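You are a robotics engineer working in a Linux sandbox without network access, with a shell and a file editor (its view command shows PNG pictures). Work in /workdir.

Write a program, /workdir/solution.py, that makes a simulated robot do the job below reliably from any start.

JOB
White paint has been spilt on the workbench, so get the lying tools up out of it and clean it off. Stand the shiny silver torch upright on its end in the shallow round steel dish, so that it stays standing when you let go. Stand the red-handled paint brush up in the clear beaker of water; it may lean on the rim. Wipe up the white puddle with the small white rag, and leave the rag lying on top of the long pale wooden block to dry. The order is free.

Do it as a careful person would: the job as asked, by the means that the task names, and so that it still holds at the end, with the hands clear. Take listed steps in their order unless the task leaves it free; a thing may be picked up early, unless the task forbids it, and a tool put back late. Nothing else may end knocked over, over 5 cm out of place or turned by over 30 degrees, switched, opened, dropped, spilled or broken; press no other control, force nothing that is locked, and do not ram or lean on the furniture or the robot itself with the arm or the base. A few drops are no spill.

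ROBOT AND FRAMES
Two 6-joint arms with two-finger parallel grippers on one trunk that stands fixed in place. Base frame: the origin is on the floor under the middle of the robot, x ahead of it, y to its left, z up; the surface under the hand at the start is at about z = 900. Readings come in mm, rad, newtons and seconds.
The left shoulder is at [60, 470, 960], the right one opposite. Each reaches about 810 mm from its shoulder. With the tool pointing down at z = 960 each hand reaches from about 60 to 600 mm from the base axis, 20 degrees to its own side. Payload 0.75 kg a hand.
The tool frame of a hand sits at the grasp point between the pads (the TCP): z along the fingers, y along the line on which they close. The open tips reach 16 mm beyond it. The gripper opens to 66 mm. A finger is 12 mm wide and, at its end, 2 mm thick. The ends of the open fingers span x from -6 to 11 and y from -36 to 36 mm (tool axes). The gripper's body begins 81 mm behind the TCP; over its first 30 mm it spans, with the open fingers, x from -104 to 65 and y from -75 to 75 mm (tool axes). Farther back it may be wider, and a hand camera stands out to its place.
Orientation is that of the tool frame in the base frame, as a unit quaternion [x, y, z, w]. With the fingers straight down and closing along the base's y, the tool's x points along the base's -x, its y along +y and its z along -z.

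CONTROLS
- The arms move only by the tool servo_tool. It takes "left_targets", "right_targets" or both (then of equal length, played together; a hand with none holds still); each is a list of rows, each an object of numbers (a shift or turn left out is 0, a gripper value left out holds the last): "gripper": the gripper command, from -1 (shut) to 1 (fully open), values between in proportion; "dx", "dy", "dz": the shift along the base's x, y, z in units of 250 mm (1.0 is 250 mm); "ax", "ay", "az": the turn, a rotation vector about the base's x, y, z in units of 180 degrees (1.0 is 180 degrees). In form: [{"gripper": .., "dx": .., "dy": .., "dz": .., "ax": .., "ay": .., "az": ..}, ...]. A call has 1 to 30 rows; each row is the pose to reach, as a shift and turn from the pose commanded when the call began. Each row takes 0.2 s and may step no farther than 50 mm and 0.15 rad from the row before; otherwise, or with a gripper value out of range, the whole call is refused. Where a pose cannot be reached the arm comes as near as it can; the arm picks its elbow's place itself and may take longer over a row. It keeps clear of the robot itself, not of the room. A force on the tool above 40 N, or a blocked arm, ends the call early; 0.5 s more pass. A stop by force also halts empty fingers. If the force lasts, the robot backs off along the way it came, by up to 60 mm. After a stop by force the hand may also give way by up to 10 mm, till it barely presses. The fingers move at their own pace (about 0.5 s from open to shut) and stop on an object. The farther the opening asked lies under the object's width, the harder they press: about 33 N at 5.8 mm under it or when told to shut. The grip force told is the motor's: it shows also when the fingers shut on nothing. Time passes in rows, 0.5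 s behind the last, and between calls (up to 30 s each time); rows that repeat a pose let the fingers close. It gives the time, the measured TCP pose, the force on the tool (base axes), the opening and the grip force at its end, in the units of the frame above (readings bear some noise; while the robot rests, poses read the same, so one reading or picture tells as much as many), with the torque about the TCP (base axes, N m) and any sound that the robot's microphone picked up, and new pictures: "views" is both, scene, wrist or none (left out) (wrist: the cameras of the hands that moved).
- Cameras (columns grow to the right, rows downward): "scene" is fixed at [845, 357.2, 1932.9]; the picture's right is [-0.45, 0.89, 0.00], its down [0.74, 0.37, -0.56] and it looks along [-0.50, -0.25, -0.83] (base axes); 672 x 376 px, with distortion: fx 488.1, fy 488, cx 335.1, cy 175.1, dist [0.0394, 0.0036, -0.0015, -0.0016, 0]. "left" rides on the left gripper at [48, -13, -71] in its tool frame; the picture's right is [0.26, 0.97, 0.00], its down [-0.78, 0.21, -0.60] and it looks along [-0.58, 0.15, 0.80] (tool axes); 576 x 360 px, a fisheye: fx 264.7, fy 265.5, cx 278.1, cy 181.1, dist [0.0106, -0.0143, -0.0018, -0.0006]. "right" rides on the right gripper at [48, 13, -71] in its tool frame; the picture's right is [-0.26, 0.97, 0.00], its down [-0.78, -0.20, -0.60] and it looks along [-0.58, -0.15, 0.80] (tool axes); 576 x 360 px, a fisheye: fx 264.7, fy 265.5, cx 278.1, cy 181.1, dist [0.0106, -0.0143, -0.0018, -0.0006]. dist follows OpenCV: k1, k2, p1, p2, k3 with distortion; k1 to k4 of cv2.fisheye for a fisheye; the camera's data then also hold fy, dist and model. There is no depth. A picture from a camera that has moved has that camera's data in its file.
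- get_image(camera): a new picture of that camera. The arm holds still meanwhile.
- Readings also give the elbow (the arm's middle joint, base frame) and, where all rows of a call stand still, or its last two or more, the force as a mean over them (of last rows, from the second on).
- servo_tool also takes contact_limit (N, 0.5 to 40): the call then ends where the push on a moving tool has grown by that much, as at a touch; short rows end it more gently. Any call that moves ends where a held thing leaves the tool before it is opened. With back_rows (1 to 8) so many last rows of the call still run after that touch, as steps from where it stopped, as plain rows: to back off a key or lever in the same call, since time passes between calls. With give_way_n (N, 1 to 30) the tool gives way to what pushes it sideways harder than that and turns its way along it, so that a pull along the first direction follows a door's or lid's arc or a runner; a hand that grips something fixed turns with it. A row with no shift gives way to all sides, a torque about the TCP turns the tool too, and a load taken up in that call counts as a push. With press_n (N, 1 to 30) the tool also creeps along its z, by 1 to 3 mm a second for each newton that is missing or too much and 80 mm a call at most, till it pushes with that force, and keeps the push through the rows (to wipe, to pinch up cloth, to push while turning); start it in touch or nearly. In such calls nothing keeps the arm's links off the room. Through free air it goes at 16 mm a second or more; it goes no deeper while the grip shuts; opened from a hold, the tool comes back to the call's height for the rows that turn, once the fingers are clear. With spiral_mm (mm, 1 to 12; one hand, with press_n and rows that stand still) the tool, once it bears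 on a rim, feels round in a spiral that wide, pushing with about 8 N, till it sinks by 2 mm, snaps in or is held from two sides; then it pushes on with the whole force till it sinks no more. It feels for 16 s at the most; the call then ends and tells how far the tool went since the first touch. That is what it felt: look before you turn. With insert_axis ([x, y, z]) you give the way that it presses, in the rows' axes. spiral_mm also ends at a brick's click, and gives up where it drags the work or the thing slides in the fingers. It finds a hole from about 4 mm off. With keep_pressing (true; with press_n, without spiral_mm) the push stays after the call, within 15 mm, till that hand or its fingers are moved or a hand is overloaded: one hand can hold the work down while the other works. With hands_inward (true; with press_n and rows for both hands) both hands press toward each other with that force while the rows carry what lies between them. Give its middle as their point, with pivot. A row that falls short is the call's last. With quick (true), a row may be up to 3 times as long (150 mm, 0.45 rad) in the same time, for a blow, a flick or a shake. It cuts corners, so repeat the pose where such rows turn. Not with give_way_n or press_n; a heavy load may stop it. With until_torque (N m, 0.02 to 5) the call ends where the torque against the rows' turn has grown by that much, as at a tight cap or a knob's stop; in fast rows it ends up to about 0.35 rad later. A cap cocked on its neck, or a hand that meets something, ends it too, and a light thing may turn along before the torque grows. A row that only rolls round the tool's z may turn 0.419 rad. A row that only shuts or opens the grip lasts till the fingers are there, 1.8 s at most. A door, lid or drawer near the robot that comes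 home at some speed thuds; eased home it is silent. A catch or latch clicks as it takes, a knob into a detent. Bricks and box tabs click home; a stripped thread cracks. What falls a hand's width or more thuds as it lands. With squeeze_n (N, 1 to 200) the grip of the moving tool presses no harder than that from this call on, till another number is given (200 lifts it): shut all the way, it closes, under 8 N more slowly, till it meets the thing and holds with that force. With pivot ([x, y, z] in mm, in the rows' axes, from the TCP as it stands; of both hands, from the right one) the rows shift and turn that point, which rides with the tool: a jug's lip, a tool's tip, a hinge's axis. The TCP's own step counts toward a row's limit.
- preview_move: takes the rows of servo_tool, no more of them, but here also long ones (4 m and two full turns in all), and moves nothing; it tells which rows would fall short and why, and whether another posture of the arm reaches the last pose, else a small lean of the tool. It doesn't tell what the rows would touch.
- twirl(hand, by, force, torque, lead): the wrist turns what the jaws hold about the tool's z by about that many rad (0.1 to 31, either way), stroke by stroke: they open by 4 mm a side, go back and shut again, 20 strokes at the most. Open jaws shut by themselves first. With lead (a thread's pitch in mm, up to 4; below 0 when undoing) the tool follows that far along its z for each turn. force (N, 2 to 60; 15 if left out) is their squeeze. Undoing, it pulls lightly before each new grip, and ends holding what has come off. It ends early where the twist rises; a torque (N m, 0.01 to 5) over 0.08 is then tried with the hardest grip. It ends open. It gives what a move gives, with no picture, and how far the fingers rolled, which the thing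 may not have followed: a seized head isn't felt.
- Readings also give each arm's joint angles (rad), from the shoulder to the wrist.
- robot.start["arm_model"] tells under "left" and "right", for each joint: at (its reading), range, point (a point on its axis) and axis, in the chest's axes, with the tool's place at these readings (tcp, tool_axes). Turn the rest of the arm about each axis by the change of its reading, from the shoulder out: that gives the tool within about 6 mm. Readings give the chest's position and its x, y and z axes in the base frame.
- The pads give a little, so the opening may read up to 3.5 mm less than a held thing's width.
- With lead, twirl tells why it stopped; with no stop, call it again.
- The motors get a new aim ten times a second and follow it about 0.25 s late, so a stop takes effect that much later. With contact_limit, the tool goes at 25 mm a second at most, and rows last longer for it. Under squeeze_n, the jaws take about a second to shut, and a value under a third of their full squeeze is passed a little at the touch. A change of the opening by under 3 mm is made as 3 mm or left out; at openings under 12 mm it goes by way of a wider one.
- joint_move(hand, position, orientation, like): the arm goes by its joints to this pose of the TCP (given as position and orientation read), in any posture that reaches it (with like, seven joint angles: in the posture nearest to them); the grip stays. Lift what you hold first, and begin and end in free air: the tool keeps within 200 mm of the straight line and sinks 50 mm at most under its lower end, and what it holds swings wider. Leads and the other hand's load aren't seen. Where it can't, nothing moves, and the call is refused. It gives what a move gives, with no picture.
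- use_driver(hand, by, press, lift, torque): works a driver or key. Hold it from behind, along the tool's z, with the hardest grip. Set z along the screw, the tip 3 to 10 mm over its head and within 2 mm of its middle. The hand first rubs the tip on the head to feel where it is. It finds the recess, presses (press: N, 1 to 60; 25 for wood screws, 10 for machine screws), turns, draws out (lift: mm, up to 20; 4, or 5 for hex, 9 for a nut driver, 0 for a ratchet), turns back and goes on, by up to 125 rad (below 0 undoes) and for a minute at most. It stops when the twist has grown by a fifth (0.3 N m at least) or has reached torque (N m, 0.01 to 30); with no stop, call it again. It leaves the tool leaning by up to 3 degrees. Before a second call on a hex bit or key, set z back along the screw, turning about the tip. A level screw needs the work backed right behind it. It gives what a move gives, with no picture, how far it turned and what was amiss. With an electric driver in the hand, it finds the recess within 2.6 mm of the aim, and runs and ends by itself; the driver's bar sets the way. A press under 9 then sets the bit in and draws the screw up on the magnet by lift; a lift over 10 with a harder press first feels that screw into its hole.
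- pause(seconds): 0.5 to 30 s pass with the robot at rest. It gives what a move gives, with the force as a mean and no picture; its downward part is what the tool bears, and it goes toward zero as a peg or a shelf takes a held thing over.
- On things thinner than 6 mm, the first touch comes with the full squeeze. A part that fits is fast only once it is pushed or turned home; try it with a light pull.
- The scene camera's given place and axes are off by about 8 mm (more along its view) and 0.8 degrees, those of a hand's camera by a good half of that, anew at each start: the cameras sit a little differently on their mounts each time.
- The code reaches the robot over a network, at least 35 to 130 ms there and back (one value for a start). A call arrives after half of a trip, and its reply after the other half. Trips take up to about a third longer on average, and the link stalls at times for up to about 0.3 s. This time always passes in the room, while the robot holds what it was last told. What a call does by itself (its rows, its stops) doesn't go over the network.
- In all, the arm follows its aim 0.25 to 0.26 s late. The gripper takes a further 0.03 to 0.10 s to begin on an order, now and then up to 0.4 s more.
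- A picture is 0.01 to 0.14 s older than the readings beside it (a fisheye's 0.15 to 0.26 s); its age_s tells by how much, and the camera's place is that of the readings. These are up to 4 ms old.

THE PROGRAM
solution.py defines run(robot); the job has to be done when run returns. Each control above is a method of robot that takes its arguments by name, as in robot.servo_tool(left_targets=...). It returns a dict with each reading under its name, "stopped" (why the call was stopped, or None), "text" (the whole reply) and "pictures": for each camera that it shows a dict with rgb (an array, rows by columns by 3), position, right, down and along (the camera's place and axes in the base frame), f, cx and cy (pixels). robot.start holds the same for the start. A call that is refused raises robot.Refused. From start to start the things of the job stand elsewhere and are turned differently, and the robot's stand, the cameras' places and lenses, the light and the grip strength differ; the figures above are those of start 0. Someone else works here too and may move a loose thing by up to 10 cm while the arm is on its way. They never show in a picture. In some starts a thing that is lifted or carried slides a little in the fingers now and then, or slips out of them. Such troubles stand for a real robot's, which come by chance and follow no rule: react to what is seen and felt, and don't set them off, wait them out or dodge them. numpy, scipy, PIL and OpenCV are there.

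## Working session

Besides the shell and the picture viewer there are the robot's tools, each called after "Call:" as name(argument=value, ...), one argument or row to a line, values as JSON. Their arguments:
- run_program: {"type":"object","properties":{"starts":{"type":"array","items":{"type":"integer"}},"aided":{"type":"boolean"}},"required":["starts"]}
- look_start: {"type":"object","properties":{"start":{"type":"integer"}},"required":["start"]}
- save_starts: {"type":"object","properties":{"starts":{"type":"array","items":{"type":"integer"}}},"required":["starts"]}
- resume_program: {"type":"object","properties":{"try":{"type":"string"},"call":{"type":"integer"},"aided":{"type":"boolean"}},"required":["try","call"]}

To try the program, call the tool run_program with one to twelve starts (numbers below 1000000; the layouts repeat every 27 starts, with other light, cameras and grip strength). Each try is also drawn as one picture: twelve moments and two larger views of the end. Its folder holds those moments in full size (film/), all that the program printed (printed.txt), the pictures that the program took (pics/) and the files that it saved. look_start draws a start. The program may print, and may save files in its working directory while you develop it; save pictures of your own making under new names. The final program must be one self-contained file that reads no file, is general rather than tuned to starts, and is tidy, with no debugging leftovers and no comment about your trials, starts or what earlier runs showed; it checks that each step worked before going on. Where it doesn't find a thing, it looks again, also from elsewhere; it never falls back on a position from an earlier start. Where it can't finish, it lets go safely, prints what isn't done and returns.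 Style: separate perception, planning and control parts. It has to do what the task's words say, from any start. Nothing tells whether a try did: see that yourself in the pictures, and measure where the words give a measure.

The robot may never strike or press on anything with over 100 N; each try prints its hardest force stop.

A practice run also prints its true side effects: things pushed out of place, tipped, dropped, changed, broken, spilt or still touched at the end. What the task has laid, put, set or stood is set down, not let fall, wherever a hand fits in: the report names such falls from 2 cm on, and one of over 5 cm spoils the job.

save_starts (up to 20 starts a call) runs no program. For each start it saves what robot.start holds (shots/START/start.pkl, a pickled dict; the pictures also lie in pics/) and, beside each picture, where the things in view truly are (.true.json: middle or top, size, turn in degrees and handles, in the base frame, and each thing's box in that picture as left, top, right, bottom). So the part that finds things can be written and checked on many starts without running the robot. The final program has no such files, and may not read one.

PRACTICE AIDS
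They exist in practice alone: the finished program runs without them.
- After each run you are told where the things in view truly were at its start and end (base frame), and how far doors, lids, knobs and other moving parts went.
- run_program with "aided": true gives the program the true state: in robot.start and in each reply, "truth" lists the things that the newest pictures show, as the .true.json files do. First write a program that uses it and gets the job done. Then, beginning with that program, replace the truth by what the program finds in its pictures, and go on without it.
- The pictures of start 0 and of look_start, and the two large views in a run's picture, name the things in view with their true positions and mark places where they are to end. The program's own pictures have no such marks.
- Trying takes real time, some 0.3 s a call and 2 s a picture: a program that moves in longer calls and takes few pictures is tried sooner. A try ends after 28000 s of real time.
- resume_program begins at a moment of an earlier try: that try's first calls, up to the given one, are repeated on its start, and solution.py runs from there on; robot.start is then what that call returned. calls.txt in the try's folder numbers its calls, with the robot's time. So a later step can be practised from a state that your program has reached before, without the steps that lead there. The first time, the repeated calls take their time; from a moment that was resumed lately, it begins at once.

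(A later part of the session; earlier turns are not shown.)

```bash
cd /workdir && cat dev/src/30_planning.py dev/devtail.py dev/lib.py dev/build.sh dev/paintview.py
```

```text
# ======================================================================================
# Planning
# ======================================================================================

class Obstacles:
    """What a hand has to keep clear of: the bench, the things on it and the other arm."""

    def __init__(self, things, other_arm, without=()):
        known = {name: pose for name, pose in things.items() if name not in without}
        self.balls = np.vstack([other_arm] + [moved_balls(pose, THING_BALLS[name])
                                              for name, pose in known.items()
                                              if name in ("torch", "brush", "block")])
        self.vessels = [(known[name].p[:2], *size) for name, size in VESSELS.items() if name in known]

    def clearance(self, balls, bench=True):
        """The least distance from the balls to any obstacle."""
        centres, radii = balls[:, :3], balls[:, 3]
        least = (length(centres[:, None] - self.balls[:, :3]) - self.balls[:, 3]).min(axis=1)
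        for middle, radius, height in self.vessels:
            beside, above = length(centres[:, :2] - middle) - radius, centres[:, 2] - BENCH - height
            least = np.minimum(least, np.hypot(np.maximum(beside, 0), np.maximum(above, 0)))
        if bench:
            least = np.minimum(least, centres[:, 2] - BENCH)
        return float((least - radii).min())


def shortfall(value, wanted, scale):
    """A cost that is zero from `wanted` up, and 1 at `scale` below it."""
    return (max(wanted - value, 0.0) / scale) ** 2


class Planner:
    """Chooses hand poses and ways for one arm. Poses are true poses; joint angles are readings."""

    def __init__(self, arm, q, obstacles):
        self.arm, self.side, self.q, self.obstacles = arm, arm.side, q, obstacles
        self.joints = arm.joints

    def outward(self, point):
        return bearing(point - SHOULDERS[self.side])

    def cost(self, tool):
        """How awkward a pose is: stretched, near a joint's end, near a singularity or an obstacle."""
        q = self.joints(tool)
        if q is None or q[2] < 0.55 or q[4] < 0.15:
            return math.inf
        to_limit = min((q - JOINT_LOW).min(), (JOINT_HIGH - q).min())
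        elbow, wrist, read = arm_shape(self.side, q)
        mount = read.apply(CAMERA_MOUNT_BALLS[:, :3])
        to_forearm = length(mount[:, None] - np.linspace(wrist, elbow, 16)).min()
        to_body = self.obstacles.clearance(self.arm.balls(q, fingers=False))
        to_fingers = self.obstacles.clearance(moved_balls(tool, FINGER_BALLS), bench=False)
        if to_limit < 0.05 or to_forearm < 55 or to_body < 2 or to_fingers < -8:
            return math.inf
        return (shortfall(q[2], 1.2, 0.25) + shortfall(q[4], 0.45, 0.15) + shortfall(to_limit, 0.2, 0.1)
                + shortfall(to_forearm, 75, 15) + shortfall(to_body, 30, 10) + shortfall(to_fingers, 12, 10))

    def series_cost(self, tools, from_here=False):
        """The cost of poses that the hand is to pass on straight lines, one after the other."""
        costs = [self.cost(tool) for tool in tools]
        if math.isinf(max(costs)):
            return math.inf
        joints = np.array([self.joints(tool) for tool in tools])
        if len(tools) > 1 and np.abs(np.diff(joints, axis=0)).max() > 1.5:
            return math.inf
        return max(costs) + from_here * 0.3 * np.abs(joints[0] - self.q).max()

    def route(self, goal, load):
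        """Joint angles along a free way to the joint angles `goal`, arched upward as far as needed.

        `load` holds the balls of what the hand carries, in the tool frame.
        """
        def clearance(q):
            return self.obstacles.clearance(np.vstack([self.arm.balls(q), moved_balls(self.arm.tool(q), load)]))

        shares = np.linspace(0, 1, 41)
        wanted = np.minimum(40, np.minimum(clearance(self.q) - 3 + 250 * shares,
                                           clearance(goal) - 3 + 250 * (1 - shares)))
        arch = np.outer(np.sin(math.pi * shares) ** 0.7, (0, -1, 0, 0, 0, 0))
        best, best_lack = None, math.inf
        for lift in (0, 0.1, 0.2, 0.3, 0.45, 0.6, 0.8):
            way = self.q + np.outer(shares, goal - self.q) + lift * arch
            lack = max(want - clearance(q) for want, q in zip(wanted, way))
            if lack < best_lack - 1:
                best, best_lack = way, lack
            if lack <= 0:
                break
        return best

    def lookout(self, point, height=300.0, sidestep=0.0):
        """A pose from which the hand's camera sees `point` clear of the fingers."""
        options = []
        for tilt, rise, swerve in itertools.product((0.0, 0.2, 0.4, 0.6, 0.8), (0, 60, 120), (0, -0.3, 0.3)):
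            yaw = self.outward(point) + sidestep + swerve
            back = (height + rise + 70) * math.tan(tilt + 0.26) - 70 * math.sin(tilt) - 48 * math.cos(tilt)
            tool = Pose((*(point - heading(yaw) * back)[:2], BENCH + height + rise), pointing(yaw, tilt))
            near_base = shortfall(length((tool.p - SHOULDERS[self.side])[:2]), 230, 40)
            options.append((self.cost(tool) + near_base + tilt + rise / 60 + 3 * abs(swerve), tool))
        return cheapest(options)

    def aside(self, tool):
        """A pose near the given one in which the hand does not hide what lies under it."""
        tools = [tool.shifted(140 * heading(self.outward(tool.p) + turn) + 70 * UP) for turn in (math.pi, 2.0, -2.0)]
        return cheapest([(self.cost(tool), tool) for tool in tools])


def cost_of(option):
    return option[0]


def cheapest(options):
    """The choice of the (cost, choice) pair with the least cost; None if none is possible."""
    cost, choice = min(options, key=cost_of)
    return None if math.isinf(cost) else choice


def tip_depth(tool):
    """How far the fingertips reach below the TCP."""
    corners = np.array([(x, y, 16) for x in (-6, 11) for y in (-35, 35)])
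    return -(corners @ tool.R.T)[:, 2].min()


@dataclass
class Grasp:
    thing: Pose  # where the thing lies
    tool: Pose   # where the fingers shut
    hold: Pose   # the thing in the tool frame once it is gripped

    @property
    def look(self):
        return in_view_of(self.tool)

    @property
    def near(self):
        return self.tool @ Pose((5, 0, -45))

    def following(self, thing):
        """The same grasp of the thing at a new pose."""
        return Grasp(thing, thing @ self.thing.inverse() @ self.tool, self.hold)


@dataclass
class Placing:
    thing: Pose  # where the held thing is to be let go
    hold: Pose
    rise: float  # the height from which it is lowered

    @property
    def seat(self):
        return self.thing @ self.hold.inverse()

    @property
    def hover(self):
        return self.seat.shifted(self.rise * UP)

    @property
    def poses(self):
        return [self.hover, self.seat, backed_out(self.seat)]


def in_view_of(tool):
    """The pose from which the hand's camera sees all of what lay between the fingers."""
    return tool @ Pose((30, 0, -95))


def backed_out(tool):
    """The pose at which open fingers are clear of what stood between them."""
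    return tool.shifted(-70 * tool.R[:, 2] + 10 * UP)


def grasp_of(thing, along, tilt, skew, floor):
    """The grasp `along` the x of a lying thing, with the fingertips no lower than `floor`.

    With a `skew` the jaws turn the thing as they shut.
    """
    point = thing.apply((along, 0, 0))
    tool = Pose(point, pointing(thing.yaw + skew, tilt))
    tool.p[2] = max(floor + tip_depth(tool), point[2] - 2)
    gripped = Pose(point, rot_z(skew) @ thing.R) @ Pose((-along, 0, 0))
    return Grasp(thing, tool, tool.inverse() @ gripped)


def grasp_options(name, thing):
    """Groups of (cost, grasp); the grasps of a group give nearly the same hold.

    The foot of a long thing lies on the side that the hand's camera looks to.
    """
    floor = thing.p[2] - RESTING[name][0] + 2 * (name == "torch")
    if name == "torch":
        styles = [(abs(along + 23) / 8 + 3 * abs(tilt - 0.3), thing, along, tilt)
                  for along in (-23, -33, -43) for tilt in np.arange(-0.1, 0.55, 0.1)]
    elif name == "brush":
        styles = [(abs(along + 58) / 10 + 3 * abs(tilt - 0.15), thing, along, tilt)
                  for along in (-58, -72) for tilt in np.arange(-0.35, 0.5, 0.1)]
    else:
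        styles = [(abs(tilt - 0.4), thing @ Pose((0, 0, 0), rot_z(flip)), 0, tilt)
                  for flip in (0, math.pi) for tilt in np.arange(0.1, 0.95, 0.1)]
    return [[(cost + 10 * abs(skew), replace(grasp_of(pose, along, tilt, skew, floor), thing=thing))
             for skew in (0, -0.12, 0.12, -0.24, 0.24)] for cost, pose, along, tilt in styles]


def plan_grasp(planner, name, thing, sequels):
    """The cost, the best grasp of a lying thing, and the best of `sequels(planner, hold)` to follow it."""
    options = [min(((cost + planner.series_cost([grasp.look, grasp.tool], from_here=True), grasp)
                    for cost, grasp in group), key=cost_of) for group in grasp_options(name, thing)]
    best = (math.inf, None, None)
    for cost, grasp in sorted(options, key=cost_of):
        if cost < best[0]:
            sequel_cost, sequel = min(sequels(planner, grasp.hold), key=cost_of)
            best = min(best, (cost + sequel_cost, grasp, sequel), key=cost_of)
    return best


def standing_options(name, vessel, planner, hold):
    """Ways to stand the torch upright in its dish, or the brush in its beaker with a lean away from the hand."""
    if name == "torch":
        floor, half_length, lean, shift, rise = DISH_FLOOR, TORCH_LENGTH / 2, 0.0, 0.0, DISH_HEIGHT + 18
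    else:
        floor, half_length, lean, shift, rise = BEAKER_FLOOR + 8, BRUSH_LENGTH / 2, 0.2, 10.0, BEAKER_HEIGHT + 15
    options = []
    for yaw in planner.outward(vessel.p) + np.radians(np.arange(-70, 71, 10)):
        axes = rot_z(yaw + math.pi) @ rot_y(math.pi / 2 - lean)
        foot = on_bench(vessel.p, floor) - shift * heading(yaw)
        placing = Placing(Pose(foot - half_length * axes[:, 0], axes), hold, rise)
        options.append((planner.series_cost(placing.poses, from_here=True), placing))
    return options


def flat_pose(hold, point, yaw):
    """The tool pose in which a held rag lies flat, with the fingertips on `point`."""
    tool = Pose(point, rot_z(yaw) @ hold.R.T)
    return tool.shifted(tip_depth(tool) * UP - tool.R[:, 2] * (16, 16, 0))


def laying_options(block, planner, hold):
    """Ways to lay a held rag along the middle of the block."""
    options = []
    for flip, skew, pitch in itertools.product((0, math.pi), (0, -0.15, 0.15), (0, -0.2, 0.2, -0.4, 0.4)):
        seat = flat_pose(Pose(hold.p, rot_y(pitch) @ hold.R), on_bench(block.p, BLOCK_HEIGHT), block.yaw + flip + skew)
        placing = Placing(seat @ hold, hold, 70.0)
        options.append((planner.series_cost(placing.poses, from_here=True) + 8 * abs(skew) + 4 * abs(pitch), placing))
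    return options


class Wiping:
    """The tool poses for wiping with a rag that lies along `yaw`; the strokes go across it."""

    def __init__(self, hold, puddle, yaw):
        self.hold, self.frame = hold, Pose(puddle, rot_z(yaw))
        self.poses = [self.at(self.frame.apply((along, across, 0))) for along in (-22, 22) for across in (-55, 55)]
        self.aside = self.at(self.frame.apply((-110, 0, 130)))

    def at(self, point):
        return flat_pose(self.hold, point, self.frame.yaw)

    def sweep(self, paint):
        """Strokes over all of the paint: one through its middle, then one along either side."""
        low, high = np.percentile(self.frame.inverse().apply(paint.points), (1, 99), axis=0)
        middle, side, ends = (low[0] + high[0]) / 2, 0.3 * (high[0] - low[0]), (low[1] - 18, high[1] + 18)
        rows = [(middle, ends), (middle + side, ends[::-1]), (middle - side, ends)]
        return [self.at(self.frame.apply((along, across, 0))) for along, way in rows for across in way]

    def dab(self, paint):
        """Short strokes on the thickest part of the paint, which do not spread it."""
        return [self.at(paint.deepest + self.frame.R[:, 1] * across) for across in (-9, 9, -9, 9, 0)]


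def wiping_options(puddle, planner, hold):
    """Headings in which a held rag can be drawn to and fro across the puddle."""
    options = []
    for offset in np.radians(np.arange(-60, 61, 15)):
        wiping = Wiping(hold, puddle.p, planner.outward(puddle.p) + offset)
        options.append((planner.series_cost(wiping.poses) + abs(offset), wiping))
    return options


# ---- development only ----
import pickle, traceback, time
np.set_printoptions(precision=1, suppress=True, linewidth=200)
NAMES = {'torch': 'torch', 'steel parts dish': 'dish', 'paint brush': 'brush', 'water beaker': 'beaker', 'white rag': 'rag', 'maple offcut': 'block'}
class DEV:
    lines = []; log = []; job = None; truth = {}
    @staticmethod
    def take(reply):
        t = reply.get('truth')
        if isinstance(t, dict): t = t.get('things', [])
        for th in t or []:
            if th['name'] in NAMES: DEV.truth[NAMES[th['name']]] = th
    @staticmethod
    def note(text):
        DEV.lines.append('%d t%.0f %s' % (len(DEV.log), DEV.job.link.readings['clock'], text))
        DEV.log[-1][3].setdefault('notes', []).append(text)
    @staticmethod
    def state(hand, goal=None):
        o = ' %s' % hand.side[0]
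        if goal is not None: o += ' err%s%s' % (hand.pose.p - goal.p, np.degrees(turn_vector(hand.pose.R @ goal.R.T)))
        return o + ' F%s g%.1f/%.1f' % (hand._reading('wrist_force').round().astype(int), hand.gap, hand.squeeze)
    @staticmethod
    def versus(name, P):
        th = DEV.truth.get(name); o = ' at%s y%.0f t%.0f' % (P.p.round().astype(int), math.degrees(P.yaw), math.degrees(math.asin(np.clip(-P.R[2, 0], -1, 1))))
        return o if th is None else o + ' d%s ty%s tt%s' % ((P.p - th['centre']).round().astype(int), th.get('yaw'), th.get('tilt'))
def wrap(owner, name, after):
    old = owner[name] if isinstance(owner, dict) else getattr(owner, name)
    def new(*a, **k):
        r = old(*a, **k); after(r, *a, **k); return r
    owner.__setitem__(name, new) if isinstance(owner, dict) else setattr(owner, name, new)
def logged_call(r, self, control, **k):
    DEV.log.append((control, k, r, {})); DEV.take(r)
    if r.get('stopped') and 'as much as was asked' not in r['stopped']: DEV.note('STOP ' + r['stopped'][:110])
    if 'sound' in r and r['sound']: DEV.note('SOUND %s' % str(r['sound'])[:80])
wrap(Link, 'call', logged_call)
def logged_view(v, self, camera):
    DEV.log[-1][3].update(pose=(v.pose.p, v.pose.R), inliers=getattr(v, 'inliers', None), unknowns={s: h.arm.unknowns for s, h in self.hands.items()},
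                          holds={s: (h.held, h.hold.p, h.hold.R) for s, h in self.hands.items() if h.held}, things={n: (P.p, P.R) for n, P in self.things.items()})
    if hasattr(v, 'offset') and (v.inliers < 45 or np.abs(v.offset[:3]).max() > 5): DEV.note('reg %s %s%s n%d' % (camera, v.offset[:3].round().astype(int), np.degrees(v.offset[3:]), v.inliers))
wrap(Eyes, '_view', logged_view)
def logged_init(r, self, robot): DEV.job = self; DEV.log.append(('start', {}, robot.start, {})); DEV.take(robot.start)
wrap(Job, '__init__', logged_init)
wrap(globals(), 'find_resting', lambda r, name, shape, views, area, lift=0, avoid=(): DEV.note('rest %s n%d l%.0f m%.2f%s' % (name, len(area.xy), lift, r[1], DEV.versus(name, r[0]))))
wrap(globals(), 'find_standing', lambda r, name, views, vessel: DEV.note('stand %s m%.2f%s' % (name, r[1], DEV.versus(name, r[0]))))
wrap(globals(), 'find_held', lambda r, name, view, tool, hold: DEV.note('held %s m%.2f ch%s%s%s' % (name, r[1], r[0].p - hold.p, np.degrees(hold.offset_to(r[0])[3:]), DEV.versus(name, tool @ r[0]))))
wrap(globals(), 'plan_grasp', lambda r, planner, name, thing, sequels: r[1] is not None and DEV.note('plan %s %s cost%.1f along%.0f tilt%.2f' % (name, planner.side, r[0], r[1].hold.inverse().p[0], math.asin(r[1].hold.R[2, 0]))))
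wrap(Hand, 'touch_down', lambda r, self, goal, *a, **k: DEV.note('touch %s%s' % (r, DEV.state(self, goal))))
wrap(Hand, 'grip', lambda r, self, gap: DEV.note('grip %s z%.1f%s' % (gap, self.pose.p[2] - tip_depth(self.pose), DEV.state(self))))
wrap(Paint, '__init__', lambda r, self, views, centre: DEV.note('paint %.0f at%s%s' % (self.area, self.deepest[:2], DEV.state(DEV.job.hands['left']))))
def print(*a):
    __import__('builtins').print(*a); DEV.note('PRINT ' + ' '.join(map(str, a)))
_run = run
def run(robot):
    t0 = time.process_time()
    try: _run(robot)
    except Exception: print(traceback.format_exc())
    finally:
        DEV.note('END cpu %.0f' % (time.process_time() - t0))
        pickle.dump(DEV.log, open('log.pkl', 'wb')); open('notes.txt', 'w').write('\n'.join(DEV.lines) + '\n')
import sys,time,glob,pickle,json; sys.path.insert(0,'/workdir/dev')
from montage import mont
for f in sorted(glob.glob('/workdir/dev/src/*.py')): exec(compile(open(f).read(),f,'exec'))
np.set_printoptions(precision=1,suppress=True,linewidth=200)
NAMES={'torch':'torch','steel parts dish':'dish','paint brush':'brush','water beaker':'beaker','white rag':'rag','maple offcut':'block'}
class Shot: pass
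class FakeLink:
    def __init__(s,r): s.readings=r
def shots(run):
    """every get_image of a run, with the readings at that time"""
    log=pickle.load(open(run+'/log.pkl','rb')); st={}; out=[]; T={}
    for i,(n,k,r,ex) in enumerate(log):
        st={**st,**{a:b for a,b in r.items() if a not in('pictures','truth')}}
        for t in r.get('truth') or []:
            if t['name'] in NAMES: T={**T,NAMES[t['name']]:t}
        if n!='get_image': continue
        s=Shot(); s.i=i+1; s.cam=k['camera']; s.pic=r['pictures'][s.cam]; s.hands={h:Hand(FakeLink(st),h) for h in SIDES}; s.hand=s.hands.get(s.cam)
        s.ex=ex; s.truth=T; s.seen=[NAMES[t['name']] for t in r.get('truth') or [] if t['name'] in NAMES]; s.notes=' '.join(ex.get('notes',[])); s.t=st['clock']; out.append(s)
    return out
def bgr(v): return np.ascontiguousarray(np.clip(v,0,255).astype(np.uint8)[:,:,::-1])
def save(ims,cols,name='m0'): cv2.imwrite(f'/workdir/view/{name}.png',mont(ims,cols))
def mkview(s): return prepared_view(s.pic,s.hand,s.hands.values())
def mkview(s):
    """the view as the program had it"""
    v=View(s.pic)
    for h in SIDES: s.hands[h].arm.unknowns=s.ex['unknowns'][h]
    if s.hand is not None:
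        v.mount_on(s.hand.side,s.hand.q,s.hand.read); v.hide_fingers(s.hand.read,s.hand.gap); v.carry_to(Pose(*s.ex['pose'])@v.mount.inverse())
    else: v.pose=Pose(*s.ex['pose'])
    for h in s.hands.values():
        if h is not s.hand: v.hide_balls(h.arm.balls(h.q)+(0,0,0,8))
    v.balance(); return v
DOWN=rot_y(math.pi/2)
def draw(img,view,shape,P,col=(0,255,0),k=1):
    eye=P.inverse().apply(view.pose.p)[None]
    if shape.edge_weight:
        a,b,sh=shape._outline(eye)
        for u in view.project(P.apply(a[0][sh[0]])): cv2.circle(img,(int((u[0]+.5)*k),int((u[1]+.5)*k)),1,col,-1)
    for t,w,pts in shape.patches:
        for u in view.project(P.apply(pts)): cv2.circle(img,(int((u[0]+.5)*k),int((u[1]+.5)*k)),1,(255,0,0) if w>0 else (255,0,255),-1)
def crop(view,shape,P,half=100,size=340,extra=()):
    u=view.project(P.p); r=half*view.focal[0]/length(P.p-view.pose.p); k=size/2/r
    M=np.array([[k,0,size/2-k*u[0]],[0,k,size/2-k*u[1]]]); im=cv2.warpAffine(bgr(view.rgb*(0.6+0.4*view.free[...,None])),M,(size,size),flags=cv2.INTER_CUBIC)
    for shp,Q,col in ((shape,P,(0,255,0)),)+tuple(extra):
        eye=Q.inverse().apply(view.pose.p)[None]
        if shp.edge_weight:
            a,b,sh=shp._outline(eye); pts=a[0][sh[0]]
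        else: pts=np.vstack([p for _,_,p in shp.patches])
        for w in view.project(Q.apply(pts)): cv2.circle(im,tuple(int(round(x)) for x in M@(*w,1)),1,col,-1)
    return im
def survey_views(run):
    """scene + hand views of the first survey, adjusted like the program does"""
    S=shots(run)[:5]; vs=[]
    for s in S:
        s.ex=dict(s.ex); vs.append(mkview(s))
    BenchMap(vs); return S,vs
#!/bin/bash
# build.sh final | dev [extra.py]
cd /workdir
if [ "$1" = final ]; then cat dev/src/*.py > solution.py; else cat dev/src/*.py dev/devtail.py $2 > solution.py; fi
python -c "import ast;ast.parse(open('solution.py').read())"; python -m pyflakes solution.py 2>/dev/null
exec(open('/workdir/dev/lib.py').read())
ims=[]
for run in sys.argv[1:]:
    S=shots(run); row=[]
    for k,s in enumerate(S):
        if 'paint ' in s.notes:
            o=S[k-1]; c=np.array(s.ex['things']['puddle'][0]); v=mkview(o); g=Grid.around(c,80,0.8)
            im=bgr(v.sample([v.colour*55*(0.5+0.5*v.free[...,None])],g.at_height(BENCH))[0]); cv2.putText(im,s.notes[s.notes.index('paint'):][:10]+' t%d'%s.t,(2,12),0,.45,(0,255,255)); row.append(im)
    ims+=(row+[0*row[0]]*8)[:8] if row else []
save(ims,8)
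```

```bash
cd /workdir && cat dev/src/10_geometry.py dev/src/20_views.py
```

```text
"""Clears a paint spill: torch into the dish, brush into the beaker, puddle wiped, rag on the block.

The parts, in order: geometry, perception, planning, control, and the job that ties them together.
Lengths are in mm and angles in rad. Poses are in the base frame unless a name says otherwise.
"""
import collections
import copy
import itertools
import math
from dataclasses import dataclass, replace
from functools import partial

import cv2
import numpy as np
from scipy.spatial.transform import Rotation

# ======================================================================================
# Geometry
# ======================================================================================

BENCH = 900.0
UP = np.array([0.0, 0.0, 1.0])
SIDES = ("left", "right")


def rot_x(angle):
    c, s = math.cos(angle), math.sin(angle)
    return np.array([[1, 0, 0], [0, c, -s], [0, s, c]])


def rot_y(angle):
    c, s = math.cos(angle), math.sin(angle)
    return np.array([[c, 0, s], [0, 1, 0], [-s, 0, c]])


def rot_z(angle):
    c, s = math.cos(angle), math.sin(angle)
    return np.array([[c, -s, 0], [s, c, 0], [0, 0, 1]])


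def turn_matrix(vector):
    return cv2.Rodrigues(np.asarray(vector, float))[0]


def turn_vector(matrix):
    return Rotation.from_matrix(matrix).as_rotvec()


def heading(yaw):
    return np.array([math.cos(yaw), math.sin(yaw), 0.0])


def bearing(vector):
    return math.atan2(vector[1], vector[0])


def length(vectors):
    return np.linalg.norm(vectors, axis=-1)


def pointing(yaw, tilt):
    """Tool axes with the fingers down, swung forward by `tilt` toward `yaw`."""
    return rot_z(yaw) @ rot_y(math.pi - tilt)


class Pose:
    """A place `p` and the axes `R` (as columns) of a frame."""

    def __init__(self, p, R=None):
        self.p = np.array(p, float)
        self.R = np.eye(3) if R is None else np.array(R, float)

    def __matmul__(self, other):
        return Pose(self.p + self.R @ other.p, self.R @ other.R)

    def inverse(self):
        return Pose(-self.p @ self.R, self.R.T)

    def apply(self, points):
        return np.asarray(points, float) @ self.R.T + self.p

    def shifted(self, shift):
        return Pose(self.p + shift, self.R)

    def distance_to(self, other):
        return length(other.p - self.p)

    def angle_to(self, other):
        return math.acos(np.clip((np.trace(self.R.T @ other.R) - 1) / 2, -1, 1))

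    def toward(self, other, share):
        return self.offset_by(share * self.offset_to(other))

    def offset_to(self, other):
        """The shift and the turn (as a rotation vector) that lead to the other pose."""
        return np.concatenate([other.p - self.p, turn_vector(other.R @ self.R.T)])

    def offset_by(self, offset):
        return Pose(self.p + offset[:3], turn_matrix(offset[3:]) @ self.R)

    @property
    def yaw(self):
        return bearing(self.R[:, 0])


# --- The arms. Joints: waist, shoulder, elbow, forearm roll, wrist pitch, wrist roll. ---

SHOULDERS = {"left": np.array([60.0, 470.0, 960.0]), "right": np.array([60.0, -470.0, 960.0])}
JOINT_SIGNS = {"left": np.array([-1, 1, 1, -1, 1, -1]), "right": np.ones(6)}
JOINT_LOW = np.array([-3.054, -1.815, 0.035, -3.054, -1.833, -3.054])
JOINT_HIGH = np.array([3.054, 1.222, 3.107, 3.054, 2.199, 3.054])
UPPER_ARM, FOREARM, HAND_LENGTH, ELBOW_OFFSET = 305.9, 300.0, 199.8, 0.196
FULL_GAP = 66.0


def arm_shape(side, q):
    """The elbow's place, the wrist's place and the tool's pose at the joint angles q."""
    waist = rot_z(q[0])
    elbow = SHOULDERS[side] + waist @ rot_y(q[1] + ELBOW_OFFSET)[:, 2] * UPPER_ARM
    forearm = waist @ rot_y(q[1] + q[2])
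    wrist = elbow + forearm[:, 2] * FOREARM
    axes = forearm @ rot_z(q[3]) @ rot_y(q[4]) @ rot_z(q[5])
    return elbow, wrist, Pose(wrist + axes[:, 2] * HAND_LENGTH, axes)


def joints_for(side, tool):
    """The joint angles for a tool pose (elbow up, wrist unflipped), or None if it lies too far off."""
    reach = tool.p - tool.R[:, 2] * HAND_LENGTH - SHOULDERS[side]
    cos_bend = (reach @ reach - UPPER_ARM ** 2 - FOREARM ** 2) / (2 * UPPER_ARM * FOREARM)
    if abs(cos_bend) >= 1:
        return None
    bend = math.acos(cos_bend)
    lean = (math.atan2(length(reach[:2]), reach[2])
            - math.atan2(FOREARM * math.sin(bend), UPPER_ARM + FOREARM * cos_bend))
    waist = bearing(reach)
    wrist = (rot_z(waist) @ rot_y(lean + bend)).T @ tool.R
    return np.array([waist, lean - ELBOW_OFFSET, bend + ELBOW_OFFSET, bearing(wrist[:, 2]),
                     math.acos(np.clip(wrist[2, 2], -1, 1)), math.atan2(wrist[2, 1], -wrist[2, 0])])


def ball_row(start, end, count):
    """Balls (x, y, z, radius) spread evenly between two balls."""
    return np.linspace(start, end, count)


def moved_balls(pose, balls):
    return np.column_stack([pose.apply(balls[:, :3]), balls[:, 3]])


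FINGER_BALLS = np.vstack([ball_row((2, s * 35, 10, 6), (0, s * 50, -62, 22), 5) for s in (-1, 1)])
# Two convex pieces that enclose a finger, as sections (z, span in x, span in y outward from its pad).
FINGER_SECTIONS = (((19, (-8, 14), (-4, 7)), (-48, (-24, 29), (-1, 27)), (-75, (-30, 29), (2, 30))),
                   ((-36, (-10, 28), (2, 38)), (-75, (-40, 30), (2, 52))))
CAMERA_MOUNT_BALLS = np.array([(-82, -15, -103, 22), (-82, 15, -103, 22), (-86, 0, -125, 28)], float)
PALM_BALLS = np.vstack([
    [(x, y, -101, 20) for x in (-45, 0, 35) for y in (-55, 0, 55)],
    [(48, -13, -78, 20), (48, 13, -78, 20), (0, 0, -140, 48)],
    CAMERA_MOUNT_BALLS])


def arm_balls(side, q, fingers=True):
    """Balls that enclose an arm from the middle of its upper arm on."""
    elbow, wrist, tool = arm_shape(side, q)
    links = [ball_row((*(SHOULDERS[side] + elbow) / 2, 40), (*elbow, 60), 3),
             ball_row((*elbow, 55), (*wrist, 42), 7), moved_balls(tool, PALM_BALLS)]
    return np.vstack(links + [moved_balls(tool, FINGER_BALLS)] * fingers)


class Calibration:
    """How an arm truly lies against its joint readings, learned from where its camera is found to be.

    The unknowns: six joint offsets, the sag of shoulder, elbow and wrist under their load,
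    the arm's place on the bench map, and the camera's seat on the hand.
    """

    SPREAD = np.array([0.025, 0.02, 0.025, 0.05, 0.05, 0.04, 0.008, 0.008, 0.008,
                       4, 4, 3, 3, 3, 3, 0.008, 0.008, 0.008])
    NOISE = np.array([1.5, 1.5, 1.5, 0.006, 0.006, 0.006])

    def __init__(self, side):
        self.side = side
        self.unknowns = np.zeros(len(self.SPREAD))
        self.covariance = np.diag(self.SPREAD ** 2)

    @staticmethod
    def _offsets(q, unknowns):
        upper, fore = math.sin(q[1] + ELBOW_OFFSET), math.sin(q[1] + q[2])
        hand = fore * math.cos(q[4]) + math.cos(q[1] + q[2]) * math.sin(q[4]) * math.cos(q[3])
        loads = np.array([1.7 * upper + fore + 0.2 * hand, fore + 0.2 * hand, hand * math.cos(q[3])])
        offsets = unknowns[:6].copy()
        offsets[[1, 2, 4]] += unknowns[6:9] * loads
        return offsets

    def _tool(self, q, unknowns):
        return arm_shape(self.side, q + self._offsets(q, unknowns))[2].shifted(unknowns[9:12])

    def _carrier(self, q, unknowns):
        return self._tool(q, unknowns) @ Pose(unknowns[12:15], turn_matrix(unknowns[15:]))

    def tool(self, q):
        """The true pose of the tool."""
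        return self._tool(q, self.unknowns)

    def carrier(self, q):
        """The pose that the tool would have if its camera sat just where it is said to."""
        return self._carrier(q, self.unknowns)

    def balls(self, q, fingers=True):
        return arm_balls(self.side, q + self._offsets(q, self.unknowns), fingers) + (*self.unknowns[9:12], 0)

    def joints(self, tool):
        """The joint readings at which the tool truly has this pose, or None if it is out of reach."""
        q = joints_for(self.side, tool.shifted(-self.unknowns[9:12]))
        if q is None:
            return None
        q = q - self._offsets(q, self.unknowns)
        return q if (q > JOINT_LOW).all() and (q < JOINT_HIGH).all() else None

    def learn(self, q, carrier):
        expected = self.carrier(q)
        slope = np.column_stack([expected.offset_to(self._carrier(q, self.unknowns + step)) * 1e5
                                 for step in 1e-5 * np.eye(len(self.SPREAD))])
        spread = self.covariance @ slope.T
        gain = spread @ np.linalg.inv(slope @ spread + np.diag(self.NOISE ** 2))
        self.unknowns = self.unknowns + gain @ expected.offset_to(carrier)
        self.covariance = self.covariance - gain @ spread.T


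# --- The things. A long thing's x runs from its middle to the end it is to stand on. ---

TORCH_LENGTH, TORCH_HEAD = 167.0, 21.0
BRUSH_LENGTH, BRUSH_WIDTH, BRUSH_THICKNESS = 220.0, 51.0, 17.0
DISH_RADIUS, DISH_HEIGHT, DISH_FLOOR = 75.0, 41.5, 12.5
BEAKER_RADIUS, BEAKER_HEIGHT, BEAKER_FLOOR, BEAKER_WATER = 47.0, 120.0, 4.0, 68.0
BLOCK_LENGTH, BLOCK_WIDTH, BLOCK_HEIGHT = 160.0, 60.0, 20.0
RAG_LENGTH, RAG_WIDTH = 96.0, 45.0

THING_BALLS = {
    "torch": ball_row((-66, 0, 0, 19), (64, 0, 0, 25), 6),
    "brush": np.vstack([ball_row((-98, 0, 0, 12), (10, 0, 0, 14), 6),
                        *(ball_row((30, y, 0, 13), (99, y, 0, 13), 4) for y in (-14, 14))]),
    "block": np.vstack([ball_row((-62, y, 0, 20), (62, y, 0, 20), 6) for y in (-13, 13)]),
    "rag": ball_row((-30, 0, 0, 20), (30, 0, 0, 20), 3),
}
FOOT_DOWN = rot_y(math.pi / 2)
# How each thing rests on the bench: the height of its middle (of a vessel: of its foot) and its axes at yaw 0.
RESTING = {"torch": (19.0, rot_y(-0.05)), "brush": (8.5, np.eye(3)), "block": (BLOCK_HEIGHT / 2, np.eye(3)),
           "rag": (3.0, np.eye(3)), "dish": (0.0, FOOT_DOWN), "beaker": (0.0, FOOT_DOWN), "puddle": (0.0, FOOT_DOWN)}
GOALS = {"torch": "dish", "brush": "beaker", "rag": "block"}
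VESSELS = {"dish": (DISH_RADIUS, DISH_HEIGHT), "beaker": (BEAKER_RADIUS, BEAKER_HEIGHT)}


# ======================================================================================
# Perception: pictures, and where their cameras truly were
# ======================================================================================

class Grid:
    """A raster over the bench, with rows along x and columns along y."""

    def __init__(self, low, high, step):
        self.low, self.step = np.array(low[:2], float), step
        axes = [np.arange(a, b, step) for a, b in zip(low[:2], high[:2])]
        self.xy = np.stack(np.meshgrid(*axes, indexing="ij"), axis=-1)

    @classmethod
    def around(cls, point, reach, step):
        return cls(point[:2] - reach, point[:2] + reach + step / 2, step)

    def at_height(self, z):
        return np.dstack([self.xy, np.full(self.xy.shape[:2], z)])

    def place(self, index):
        return self.low + np.asarray(index) * self.step


def blurred(image, sigma):
    return cv2.GaussianBlur(image, (0, 0), sigma)


def grown(mask, pixels):
    """The mask grown by so many pixels; shrunk if the number is negative."""
    disc = cv2.getStructuringElement(cv2.MORPH_ELLIPSE, (2 * abs(pixels) + 1,) * 2)
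    return (cv2.dilate if pixels > 0 else cv2.erode)(mask.astype(np.uint8), disc) > 0


class View:
    """A picture with its camera. `free` marks the pixels that the robot does not cover."""

    def __init__(self, picture):
        self.rgb = self.colour = np.asarray(picture["rgb"], np.float32)
        u, _, v = np.linalg.svd(np.array([picture["right"], picture["down"], picture["along"]], float).T)
        self.pose = Pose(picture["position"], u @ v)
        self.focal = np.array([picture["f"], picture.get("fy", picture["f"])])
        self.centre = np.array([picture["cx"], picture["cy"]])
        self.dist = np.array(picture["dist"], float)
        self.fisheye = picture.get("model") == "fisheye"
        rows, columns = np.indices(self.rgb.shape[:2])
        self.lit = np.hypot(columns - self.centre[0], rows - self.centre[1]) < 1.07 * self.focal[0]
        self.free = self.lit.copy()
        self.carrier, self.mount = self.pose, Pose((0, 0, 0))
        self.side = self.q = self.clues = None

    def mount_on(self, side, q, read):
        """Notes that the camera rides on a hand with these joint angles and this read pose."""
        self.side, self.q, self.carrier, self.mount = side, q, read, read.inverse() @ self.pose

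    def carry_to(self, carrier):
        self.carrier, self.pose = carrier, carrier @ self.mount

    def directions(self, points):
        """The points in the camera's own axes."""
        return (np.asarray(points, float) - self.pose.p) @ self.pose.R

    def project(self, points):
        x, y, z = np.moveaxis(self.directions(points), -1, 0)
        k = self.dist
        if self.fisheye:
            radius = np.hypot(x, y) + 1e-9
            angle = np.minimum(np.arctan2(radius, z), 1.5)
            a2 = angle * angle
            scale = angle * (1 + a2 * (k[0] + a2 * (k[1] + a2 * (k[2] + a2 * k[3])))) / radius
            u, v = x * scale, y * scale
        else:
            x, y = np.clip(x / np.maximum(z, 1), -2, 2), np.clip(y / np.maximum(z, 1), -2, 2)
            r2 = x * x + y * y
            scale = 1 + r2 * (k[0] + r2 * (k[1] + r2 * k[4]))
            u = x * scale + 2 * k[2] * x * y + k[3] * (r2 + 2 * x * x)
            v = y * scale + 2 * k[3] * x * y + k[2] * (r2 + 2 * y * y)
        return np.stack([u, v], axis=-1) * self.focal + self.centre

    def sample(self, images, points):
        """The values of each image at a 2-D array of points; zero outside the picture."""
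        pixels = self.project(points).astype(np.float32)
        return [cv2.remap(np.asarray(image, np.float32), pixels, None, cv2.INTER_LINEAR) for image in images]

    def pixel_size(self, points):
        """How much of a level surface one pixel spans at these points."""
        offset = np.asarray(points) - self.pose.p
        distance = length(offset)
        return distance / self.focal[0] * np.sqrt(distance / np.maximum(np.abs(offset[..., 2]), 1))

    def hide(self, corners):
        """Marks what the convex body with these corners covers."""
        corners = corners[self.directions(corners)[:, 2] > 5]
        if len(corners) > 2:
            covered = np.zeros(self.free.shape, np.uint8)
            cv2.fillConvexPoly(covered, cv2.convexHull(self.project(corners).round().astype(np.int32)), 1)
            self.free &= covered == 0

    def hide_balls(self, balls):
        shell = np.array([v for v in itertools.product((-1, 0, 1), repeat=3) if any(v)], float)
        for ball in balls:
            self.hide(ball[:3] + ball[3] * shell / length(shell)[:, None])

    def hide_fingers(self, read, gap):
        for side, sections in itertools.product((-1, 1), FINGER_SECTIONS):
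            self.hide(read.apply([(x, side * (gap / 2 + y), z) for z, xs, ys in sections for x in xs for y in ys]))

    def unmasked(self):
        """The same view with nothing hidden, for what lies between the fingers."""
        view = copy.copy(self)
        view.free, view.clues = self.lit, None
        return view

    def balance(self):
        """Scales the colours so that the bare bench is (1, 1, 1)."""
        colour, free = self.sample([blurred(self.rgb, 1.0), self.free], Grid((360, -560), (680, 560), 4).at_height(BENCH))
        colour = colour[free > 0.99] if (free > 0.99).sum() > 100 else self.rgb[self.free]
        gray = colour.mean(axis=1)
        self.colour = self.rgb / np.median(colour[gray <= 1.8 * np.percentile(gray, 25)], axis=0).clip(5)


def robust_fit(residuals, start, spread, scales):
    """Fits parameters to 2-D residuals that hold outliers; a prior of width `spread` draws them to zero."""
    x = np.array(start, float)
    for scale in np.repeat(scales, 3):
        r = residuals(x)
        slope = np.stack([(residuals(x + step) - r) * 1e3 for step in np.diag(spread * 1e-3)], axis=-1)
        weight = 1 / (1 + (r * r).sum(axis=1) / scale ** 2)
        normal = np.einsum("n,nai,naj->ij", weight, slope, slope) + np.eye(len(x))
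        x -= spread * np.linalg.solve(normal, np.einsum("n,nai,na->i", weight, slope, r) + x / spread)
    return x


def bench_hits(camera, directions):
    """Where rays, given in the camera's own axes, meet the bench top."""
    rays = directions @ camera.R.T
    return (camera.p + rays * (BENCH - camera.p[2]) / rays[:, 2:])[:, :2]


def on_bench(xy, height=0.0):
    xy = np.asarray(xy)[..., :2]
    return np.concatenate([xy, np.full((*xy.shape[:-1], 1), BENCH + height)], axis=-1)


class BenchMap:
    """The mottling of the bench top from above. Matching it tells where a camera truly is.

    It is built from several views at once, which are corrected against each other on the way.
    """

    GRID = Grid((240, -640), (880, 620), 2.0)
    PATCH = 11
    PASSES = ((44, (10, 4, 1.5)), (12, (2, 1)), (6, (1, 0.7)))

    def __init__(self, views):
        given = [view.carrier for view in views]
        spread = np.concatenate([np.repeat((6.0, 0.06) if view.fisheye else (8.0, 0.014), 3) for view in views])
        heights = np.array([view.pose.p[2] - BENCH for view in views])
        offsets = np.zeros(len(spread))
        for search, scales in self.PASSES:
            textures = [self._texture(view) for view in views]
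            ties = []
            for i, j in itertools.combinations(range(len(views)), 2):
                here, there = self._match(textures[i], textures[j], search)
                ties.append((i, j, views[i].directions(on_bench(here)), views[j].directions(on_bench(there))))

            def residuals(x):
                cameras = [carrier.offset_by(offset) @ view.mount
                           for view, carrier, offset in zip(views, given, x.reshape(-1, 6))]
                # Without this factor, lowering all cameras would pass for a better fit.
                scale = np.sqrt(heights / np.abs([camera.p[2] - BENCH for camera in cameras]))
                return np.vstack([(bench_hits(cameras[i], a) - bench_hits(cameras[j], b)) * scale[i] * scale[j]
                                  for i, j, a, b in ties])

            offsets = robust_fit(residuals, offsets, spread, scales)
            for view, carrier, offset in zip(views, given, offsets.reshape(-1, 6)):
                view.carry_to(carrier.offset_by(offset))
        self.total = self.weight = np.zeros(self.GRID.xy.shape[:2], np.float32)
        for view in views:
            self.add(view)

    def add(self, view):
        texture, seen = self._texture(view)
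        weight = (seen / np.maximum(view.pixel_size(self.GRID.at_height(BENCH)), 1.0) ** 2).astype(np.float32)
        self.total, self.weight = self.total + weight * texture, self.weight + weight

    def register(self, view):
        """Corrects the view's camera. Returns False, and leaves it as it was, if too little matches."""
        known = (self.total / np.maximum(self.weight, 1e-6), self.weight > 0)
        expected, offset = view.carrier, np.zeros(6)
        for search, scales in ((20, (6, 3, 1.5)), self.PASSES[-1]):
            seen, mapped = self._match(self._texture(view), known, search)
            directions = view.directions(on_bench(seen))

            def residuals(x):
                return bench_hits(expected.offset_by(x) @ view.mount, directions) - mapped

            offset = robust_fit(residuals, offset, np.repeat((4.0, 0.025), 3), scales)
            view.carry_to(expected.offset_by(offset))
        view.inliers = int((length(residuals(offset)) < 1.5).sum())
        view.offset = offset
        if view.inliers < 45:
            view.carry_to(expected)
        return view.inliers >= 45

    def _texture(self, view):
        """The fine light and dark of the bare bench, and where the view shows it."""
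        points = self.GRID.at_height(BENCH)
        colour = blurred(view.colour, 0.7)
        gray = colour.mean(axis=2)
        bare = view.free & (gray > 0.35) & (gray < 1.8) & (np.ptp(colour, axis=2) < 0.3 * gray + 0.05)
        shade, seen = view.sample([np.log(gray + 0.08), grown(bare, -2)], points)
        seen = (seen > 0.99) & (length(points - view.pose.p) < 2.4 * (view.pose.p[2] - BENCH))
        mask = seen.astype(np.float32)
        fine, coarse = (blurred(shade * mask, mm / self.GRID.step) / (blurred(mask, mm / self.GRID.step) + 1e-3)
                        for mm in (1.5, 7))
        return np.clip(fine - coarse, -0.08, 0.08) * mask, seen

    def _match(self, first, second, search):
        """Places in the first texture and the places in the second that look the same."""
        (a, a_seen), (b, b_seen) = first, second
        half, reach = self.PATCH, self.PATCH + int(search / self.GRID.step)
        a_share, b_share = (cv2.blur(m.astype(np.float32), (2 * half + 1,) * 2) for m in (a_seen, b_seen))
        usable = np.argwhere((a_share > 0.75) & (b_share > 0.5))
        inside = ((usable >= half) & (usable < np.array(a.shape) - half)).all(axis=1)
        stride = int(np.clip(math.sqrt(len(usable) / 150), 4, 14))
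        pairs = []
        for i, j in usable[inside & (usable % stride == 0).all(axis=1)]:
            top, left = max(i - reach, 0), max(j - reach, 0)
            score = cv2.matchTemplate(b[top:i + reach + 1, left:j + reach + 1],
                                      a[i - half:i + half + 1, j - half:j + half + 1], cv2.TM_CCOEFF_NORMED)
            _, best, _, (x, y) = cv2.minMaxLoc(score)
            if best > 0.5 and 0 < x < score.shape[1] - 1 and 0 < y < score.shape[0] - 1:
                pairs.append((i, j, top + half + y + peak_offset(*score[y - 1:y + 2, x]),
                              left + half + x + peak_offset(*score[y, x - 1:x + 2])))
        pairs = np.reshape(pairs, (-1, 4))
        return self.GRID.place(pairs[:, :2]), self.GRID.place(pairs[:, 2:])


def peak_offset(before, peak, after):
    return 0.5 * (before - after) / min(before - 2 * peak + after, -1e-6)
```

```bash
cd /workdir && grep -v ' reg ' runs/025_start2/notes.txt | cut -c1-150 | tail -90
```

```text
75 t107 rest rag n3 l0 m0.71 at[489 239 903] y139 t-0 d[-6 -2  0] tyNone ttNone
78 t111 touch True l err[ 0.  -0.6 -1.9][-0.6 -0.2 -0.1] F[ 2 -1 13] g65.8/0.0
79 t112 grip 7.5 z897.8 l F[ 3 -1 11] g7.3/1.2
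79 t112 PRINT Setback: the fingers missed the rag.
80 t114 grip 66.0 z898.1 l F[ 2  7 10] g65.5/0.0
82 t117 grip 66.0 z1135.4 r F[-2 -4 -1] g66.1/0.0
100 t140 stand torch m0.23 at[482  73 996] y0 t90 d[-6 -6  0] ty-93.0 tt93
100 t140 rest beaker n3 l0 m0.44 at[451 -93 900] y0 t90 d[ -5  -2 -60] ty92.0 tt0
100 t140 rest brush n48 l0 m0.74 at[ 362 -389  908] y130 t-0 d[ 0 -5  0] ty130.0 tt0
100 t140 rest block n3 l0 m0.76 at[294 466 910] y120 t-0 d[-8 -1  0] ty-59.0 tt0
100 t140 rest rag n11 l20 m0.45 at[233 426 923] y94 t-0 d[-263  185   12] tyNone ttNone
100 t140 rest rag n48 l0 m0.72 at[490 241 903] y142 t-0 d[-6  0 -8] tyNone ttNone
100 t140 plan rag left cost0.6 along0 tilt0.60
104 t148 rest rag n3 l0 m0.67 at[494 232 903] y140 t-0 d[-2 -9 -8] tyNone ttNone
107 t151 rest rag n3 l0 m0.64 at[490 235 903] y140 t-0 d[-6 -6 -8] tyNone ttNone
111 t156 touch True l err[-0.3 -1.  -2.5][-0.3 -0.2  0.3] F[ 3  3 15] g66.1/0.1
112 t158 grip 7.5 z898.3 l F[-10   2   5] g8.0/2.1
114 t161 PRINT Setback: the rag is no longer in the fingers.
115 t163 grip 66.0 z964.9 l F[ 1  0 -8] g65.8/0.0
117 t166 grip 66.0 z1136.7 r F[-2 -5 -2] g66.1/0.1
135 t188 stand torch m0.25 at[483  75 996] y0 t90 d[-5 -4  0] ty-93.0 tt93
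135 t188 rest beaker n3 l0 m0.48 at[450 -92 900] y0 t90 d[ -6  -1 -60] ty92.0 tt0
135 t188 rest brush n48 l0 m0.79 at[ 364 -390  908] y130 t-0 d[ 2 -6  0] ty130.0 tt0
135 t188 rest block n3 l0 m0.81 at[293 464 910] y122 t-0 d[-9 -3  0] ty-59.0 tt0
135 t188 rest rag n11 l20 m0.16 at[210 483 923] y138 t-0 d[-294  246   19] tyNone ttNone
135 t188 rest rag n48 l0 m0.68 at[496 240 903] y138 t-0 d[-8  3 -1] tyNone ttNone
135 t188 plan brush right cost1.3 along-58 tilt0.15
139 t199 rest brush n3 l0 m0.75 at[ 362 -390  908] y130 t-0 d[ 0 -6  0] ty130.0 tt0
142 t201 rest brush n3 l0 m0.76 at[ 362 -390  908] y130 t-0 d[ 0 -6  0] ty130.0 tt0
145 t205 touch True r err[ 0.9  1.1 -0.3][ 0.2 -0.1 -0. ] F[ 8 -1 18] g66.1/0.1
146 t206 grip 0 z899.4 r F[ 3 -3 19] g27.6/33.1
150 t211 held brush m0.73 ch[ 0.1  0.7 -2.5][-0.3 -1.3  0.4] at[ 365 -390  979] y130 t-1 d[ 0 -6  3] ty130.0 tt1
158 t220 held brush m0.62 ch[ 1.1 -0.5  3.1][ 1.   0.9 -0.1] at[ 463  -85 1153] y-156 t79 d[-3 -1  4] ty-156.0 tt80
158 t220 rest beaker n3 l0 m0.43 at[451 -90 900] y0 t90 d[ -5   1 -60] ty92.0 tt0
161 t224 held brush m0.61 ch[-0.8 -1.  -1.2][-0.7  0.3  0.1] at[ 457  -85 1113] y-154 t78 d[-5 -1  3] ty-155.0 tt79
164 t227 held brush m0.64 ch[ 0.9 -0.  -0.6][ 0.4 -0.2  0. ] at[ 460  -87 1075] y-157 t79 d[-5  0  4] ty-157.0 tt79
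167 t232 grip 66.0 z1064.4 r F[-1 -3 -1] g65.8/0.0
170 t235 stand brush m0.76 at[ 473  -85 1008] y-163 t63 d[-8 -2  6] ty-163.0 tt62
173 t246 plan rag left cost0.6 along-0 tilt0.60
177 t253 rest rag n3 l0 m0.74 at[502 233 903] y139 t-0 d[-2 -4 -1] tyNone ttNone
180 t256 rest rag n3 l0 m0.74 at[501 234 903] y139 t-0 d[-3 -3 -1] tyNone ttNone
183 t261 touch True l err[ 0.7 -1.6 -2.2][-0.3  0.2 -0. ] F[ 1  0 12] g65.5/0.0
184 t263 grip 7.5 z898.2 l F[4 0 7] g4.5/12.6
186 t266 PRINT Setback: the rag is no longer in the fingers.
187 t267 grip 66.0 z963.9 l F[ 1 -2 -7] g65.8/0.2
189 t270 grip 66.0 z1136.5 r F[-2 -4 -2] g65.8/0.0
207 t292 stand torch m0.26 at[484  74 996] y0 t90 d[-4 -5  0] ty-93.0 tt93
207 t292 stand brush m0.67 at[ 478  -82 1007] y-165 t61 d[-3  1  5] ty-163.0 tt62
207 t292 rest block n3 l0 m0.76 at[294 466 910] y120 t-0 d[-8 -1  0] ty-59.0 tt0
207 t292 rest rag n11 l20 m0.45 at[233 427 923] y94 t-0 d[-272  187   20] tyNone ttNone
207 t292 rest rag n48 l0 m0.74 at[493 239 903] y140 t-0 d[-12  -1   0] tyNone ttNone
207 t292 plan rag left cost0.6 along0 tilt0.60
211 t301 rest rag n3 l0 m0.75 at[503 234 903] y137 t-0 d[-2 -6  0] tyNone ttNone
214 t304 rest rag n3 l0 m0.75 at[503 235 903] y137 t-0 d[-2 -5  0] tyNone ttNone
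217 t308 touch True l err[ 0.4 -0.8 -2.3][-0.2  0.  -0.1] F[ 2  2 14] g66.1/0.5
218 t310 STOP stopped in row 2 (left hand): the held thing left the tool; the commanded pose is now the measured one
218 t310 PRINT Setback: the thing slipped out of the fingers.
219 t311 grip 66.0 z898.0 l F[ 2 -1  2] g66.1/0.0
221 t314 grip 66.0 z1137.3 r F[-4 -6 -6] g65.8/0.0
239 t337 stand torch m0.21 at[483  74 996] y0 t90 d[-5 -5  0] ty-93.0 tt93
239 t337 stand brush m0.64 at[ 477  -84 1008] y-161 t59 d[-4 -1  6] ty-163.0 tt62
239 t337 rest block n3 l0 m0.76 at[294 466 910] y121 t-0 d[-8 -1  0] ty-59.0 tt0
239 t337 rest rag n11 l20 m0.45 at[233 426 923] y94 t-0 d[-270  192   16] tyNone ttNone
239 t337 rest rag n48 l0 m0.75 at[495 235 903] y136 t-0 d[-8  1 -4] tyNone ttNone
239 t337 plan rag left cost0.6 along0 tilt0.60
243 t346 rest rag n3 l0 m0.67 at[504 226 903] y133 t-0 d[ 1 -8 -4] tyNone ttNone
247 t350 rest rag n3 l0 m0.73 at[511 224 903] y128 t-0 d[  8 -10  -4] tyNone ttNone
251 t355 touch True l err[ 0.1 -1.3 -1.6][-0.6 -0.1  0. ] F[ 5  2 14] g66.1/0.1
252 t357 grip 7.5 z897.2 l F[-5  2  8] g7.0/10.0
258 t367 paint 4354 at[306.7 -51.8] l F[1 0 5] g7.3/5.3
264 t375 touch True l err[-0.7 -0.6 -6.1][ 0.1  0.  -0. ] F[ 0  1 -1] g7.3/4.8
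276 t415 paint 1573 at[308.2 -80.3] l F[  7 -11   2] g7.3/5.4
282 t423 touch True l err[ 0.  -0.6 -4.5][-0.2  0.   0. ] F[-6  9 -4] g7.3/5.5
292 t452 paint 1372 at[306.7 -81.8] l F[  7 -15   3] g7.3/4.8
298 t460 touch True l err[-0.7 -1.4 -5.7][-0.3 -0.1  0.1] F[ 0 -1 -2] g7.3/5.2
308 t489 paint 997 at[309.7 -84.8] l F[  6 -16   3] g7.3/4.9
314 t496 touch True l err[ 2.   0.8 -6.2][-0.2 -0.4 -0.1] F[-1  2 -6] g7.3/4.6
324 t526 paint 801 at[311.2 -89.3] l F[  7 -15   2] g7.3/4.8
331 t534 touch True l err[-1.4  0.6 -6. ][-0.2  0.2  0.1] F[-4  8 -5] g7.3/5.1
341 t563 paint 731 at[311.2 -90.8] l F[  7 -15   3] g7.3/5.1
347 t571 touch True l err[-1.6 -0.8 -5.7][-0.2  0.2  0.3] F[-4  8 -6] g7.3/5.5
361 t608 rest block n3 l0 m0.75 at[295 465 910] y120 t-0 d[-7 -2  0] ty-59.0 tt0
367 t616 touch True l err[-1.3  0.8 -0.8][0.2 0.4 0.1] F[  1   1 -11] g7.3/3.9
369 t618 grip 42.0 z922.0 l F[  3   0 -10] g42.3/0.0
371 t622 grip 66.0 z983.9 l F[ -4 -10  -5] g66.1/0.1
373 t623 rest rag n11 l20 m0.60 at[289 476 923] y167 t-0 d[-4 -7 -3] tyNone ttNone
391 t646 stand torch m0.25 at[483  75 996] y0 t90 d[-5 -4  0] ty-93.0 tt93
391 t646 stand brush m0.69 at[ 479  -82 1007] y-165 t61 d[-2  1  5] ty-163.0 tt62
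391 t646 rest rag n11 l20 m0.59 at[269 480 923] y8 t-0 d[-24  -3  -3] tyNone ttNone
391 t646 END cpu 34
```

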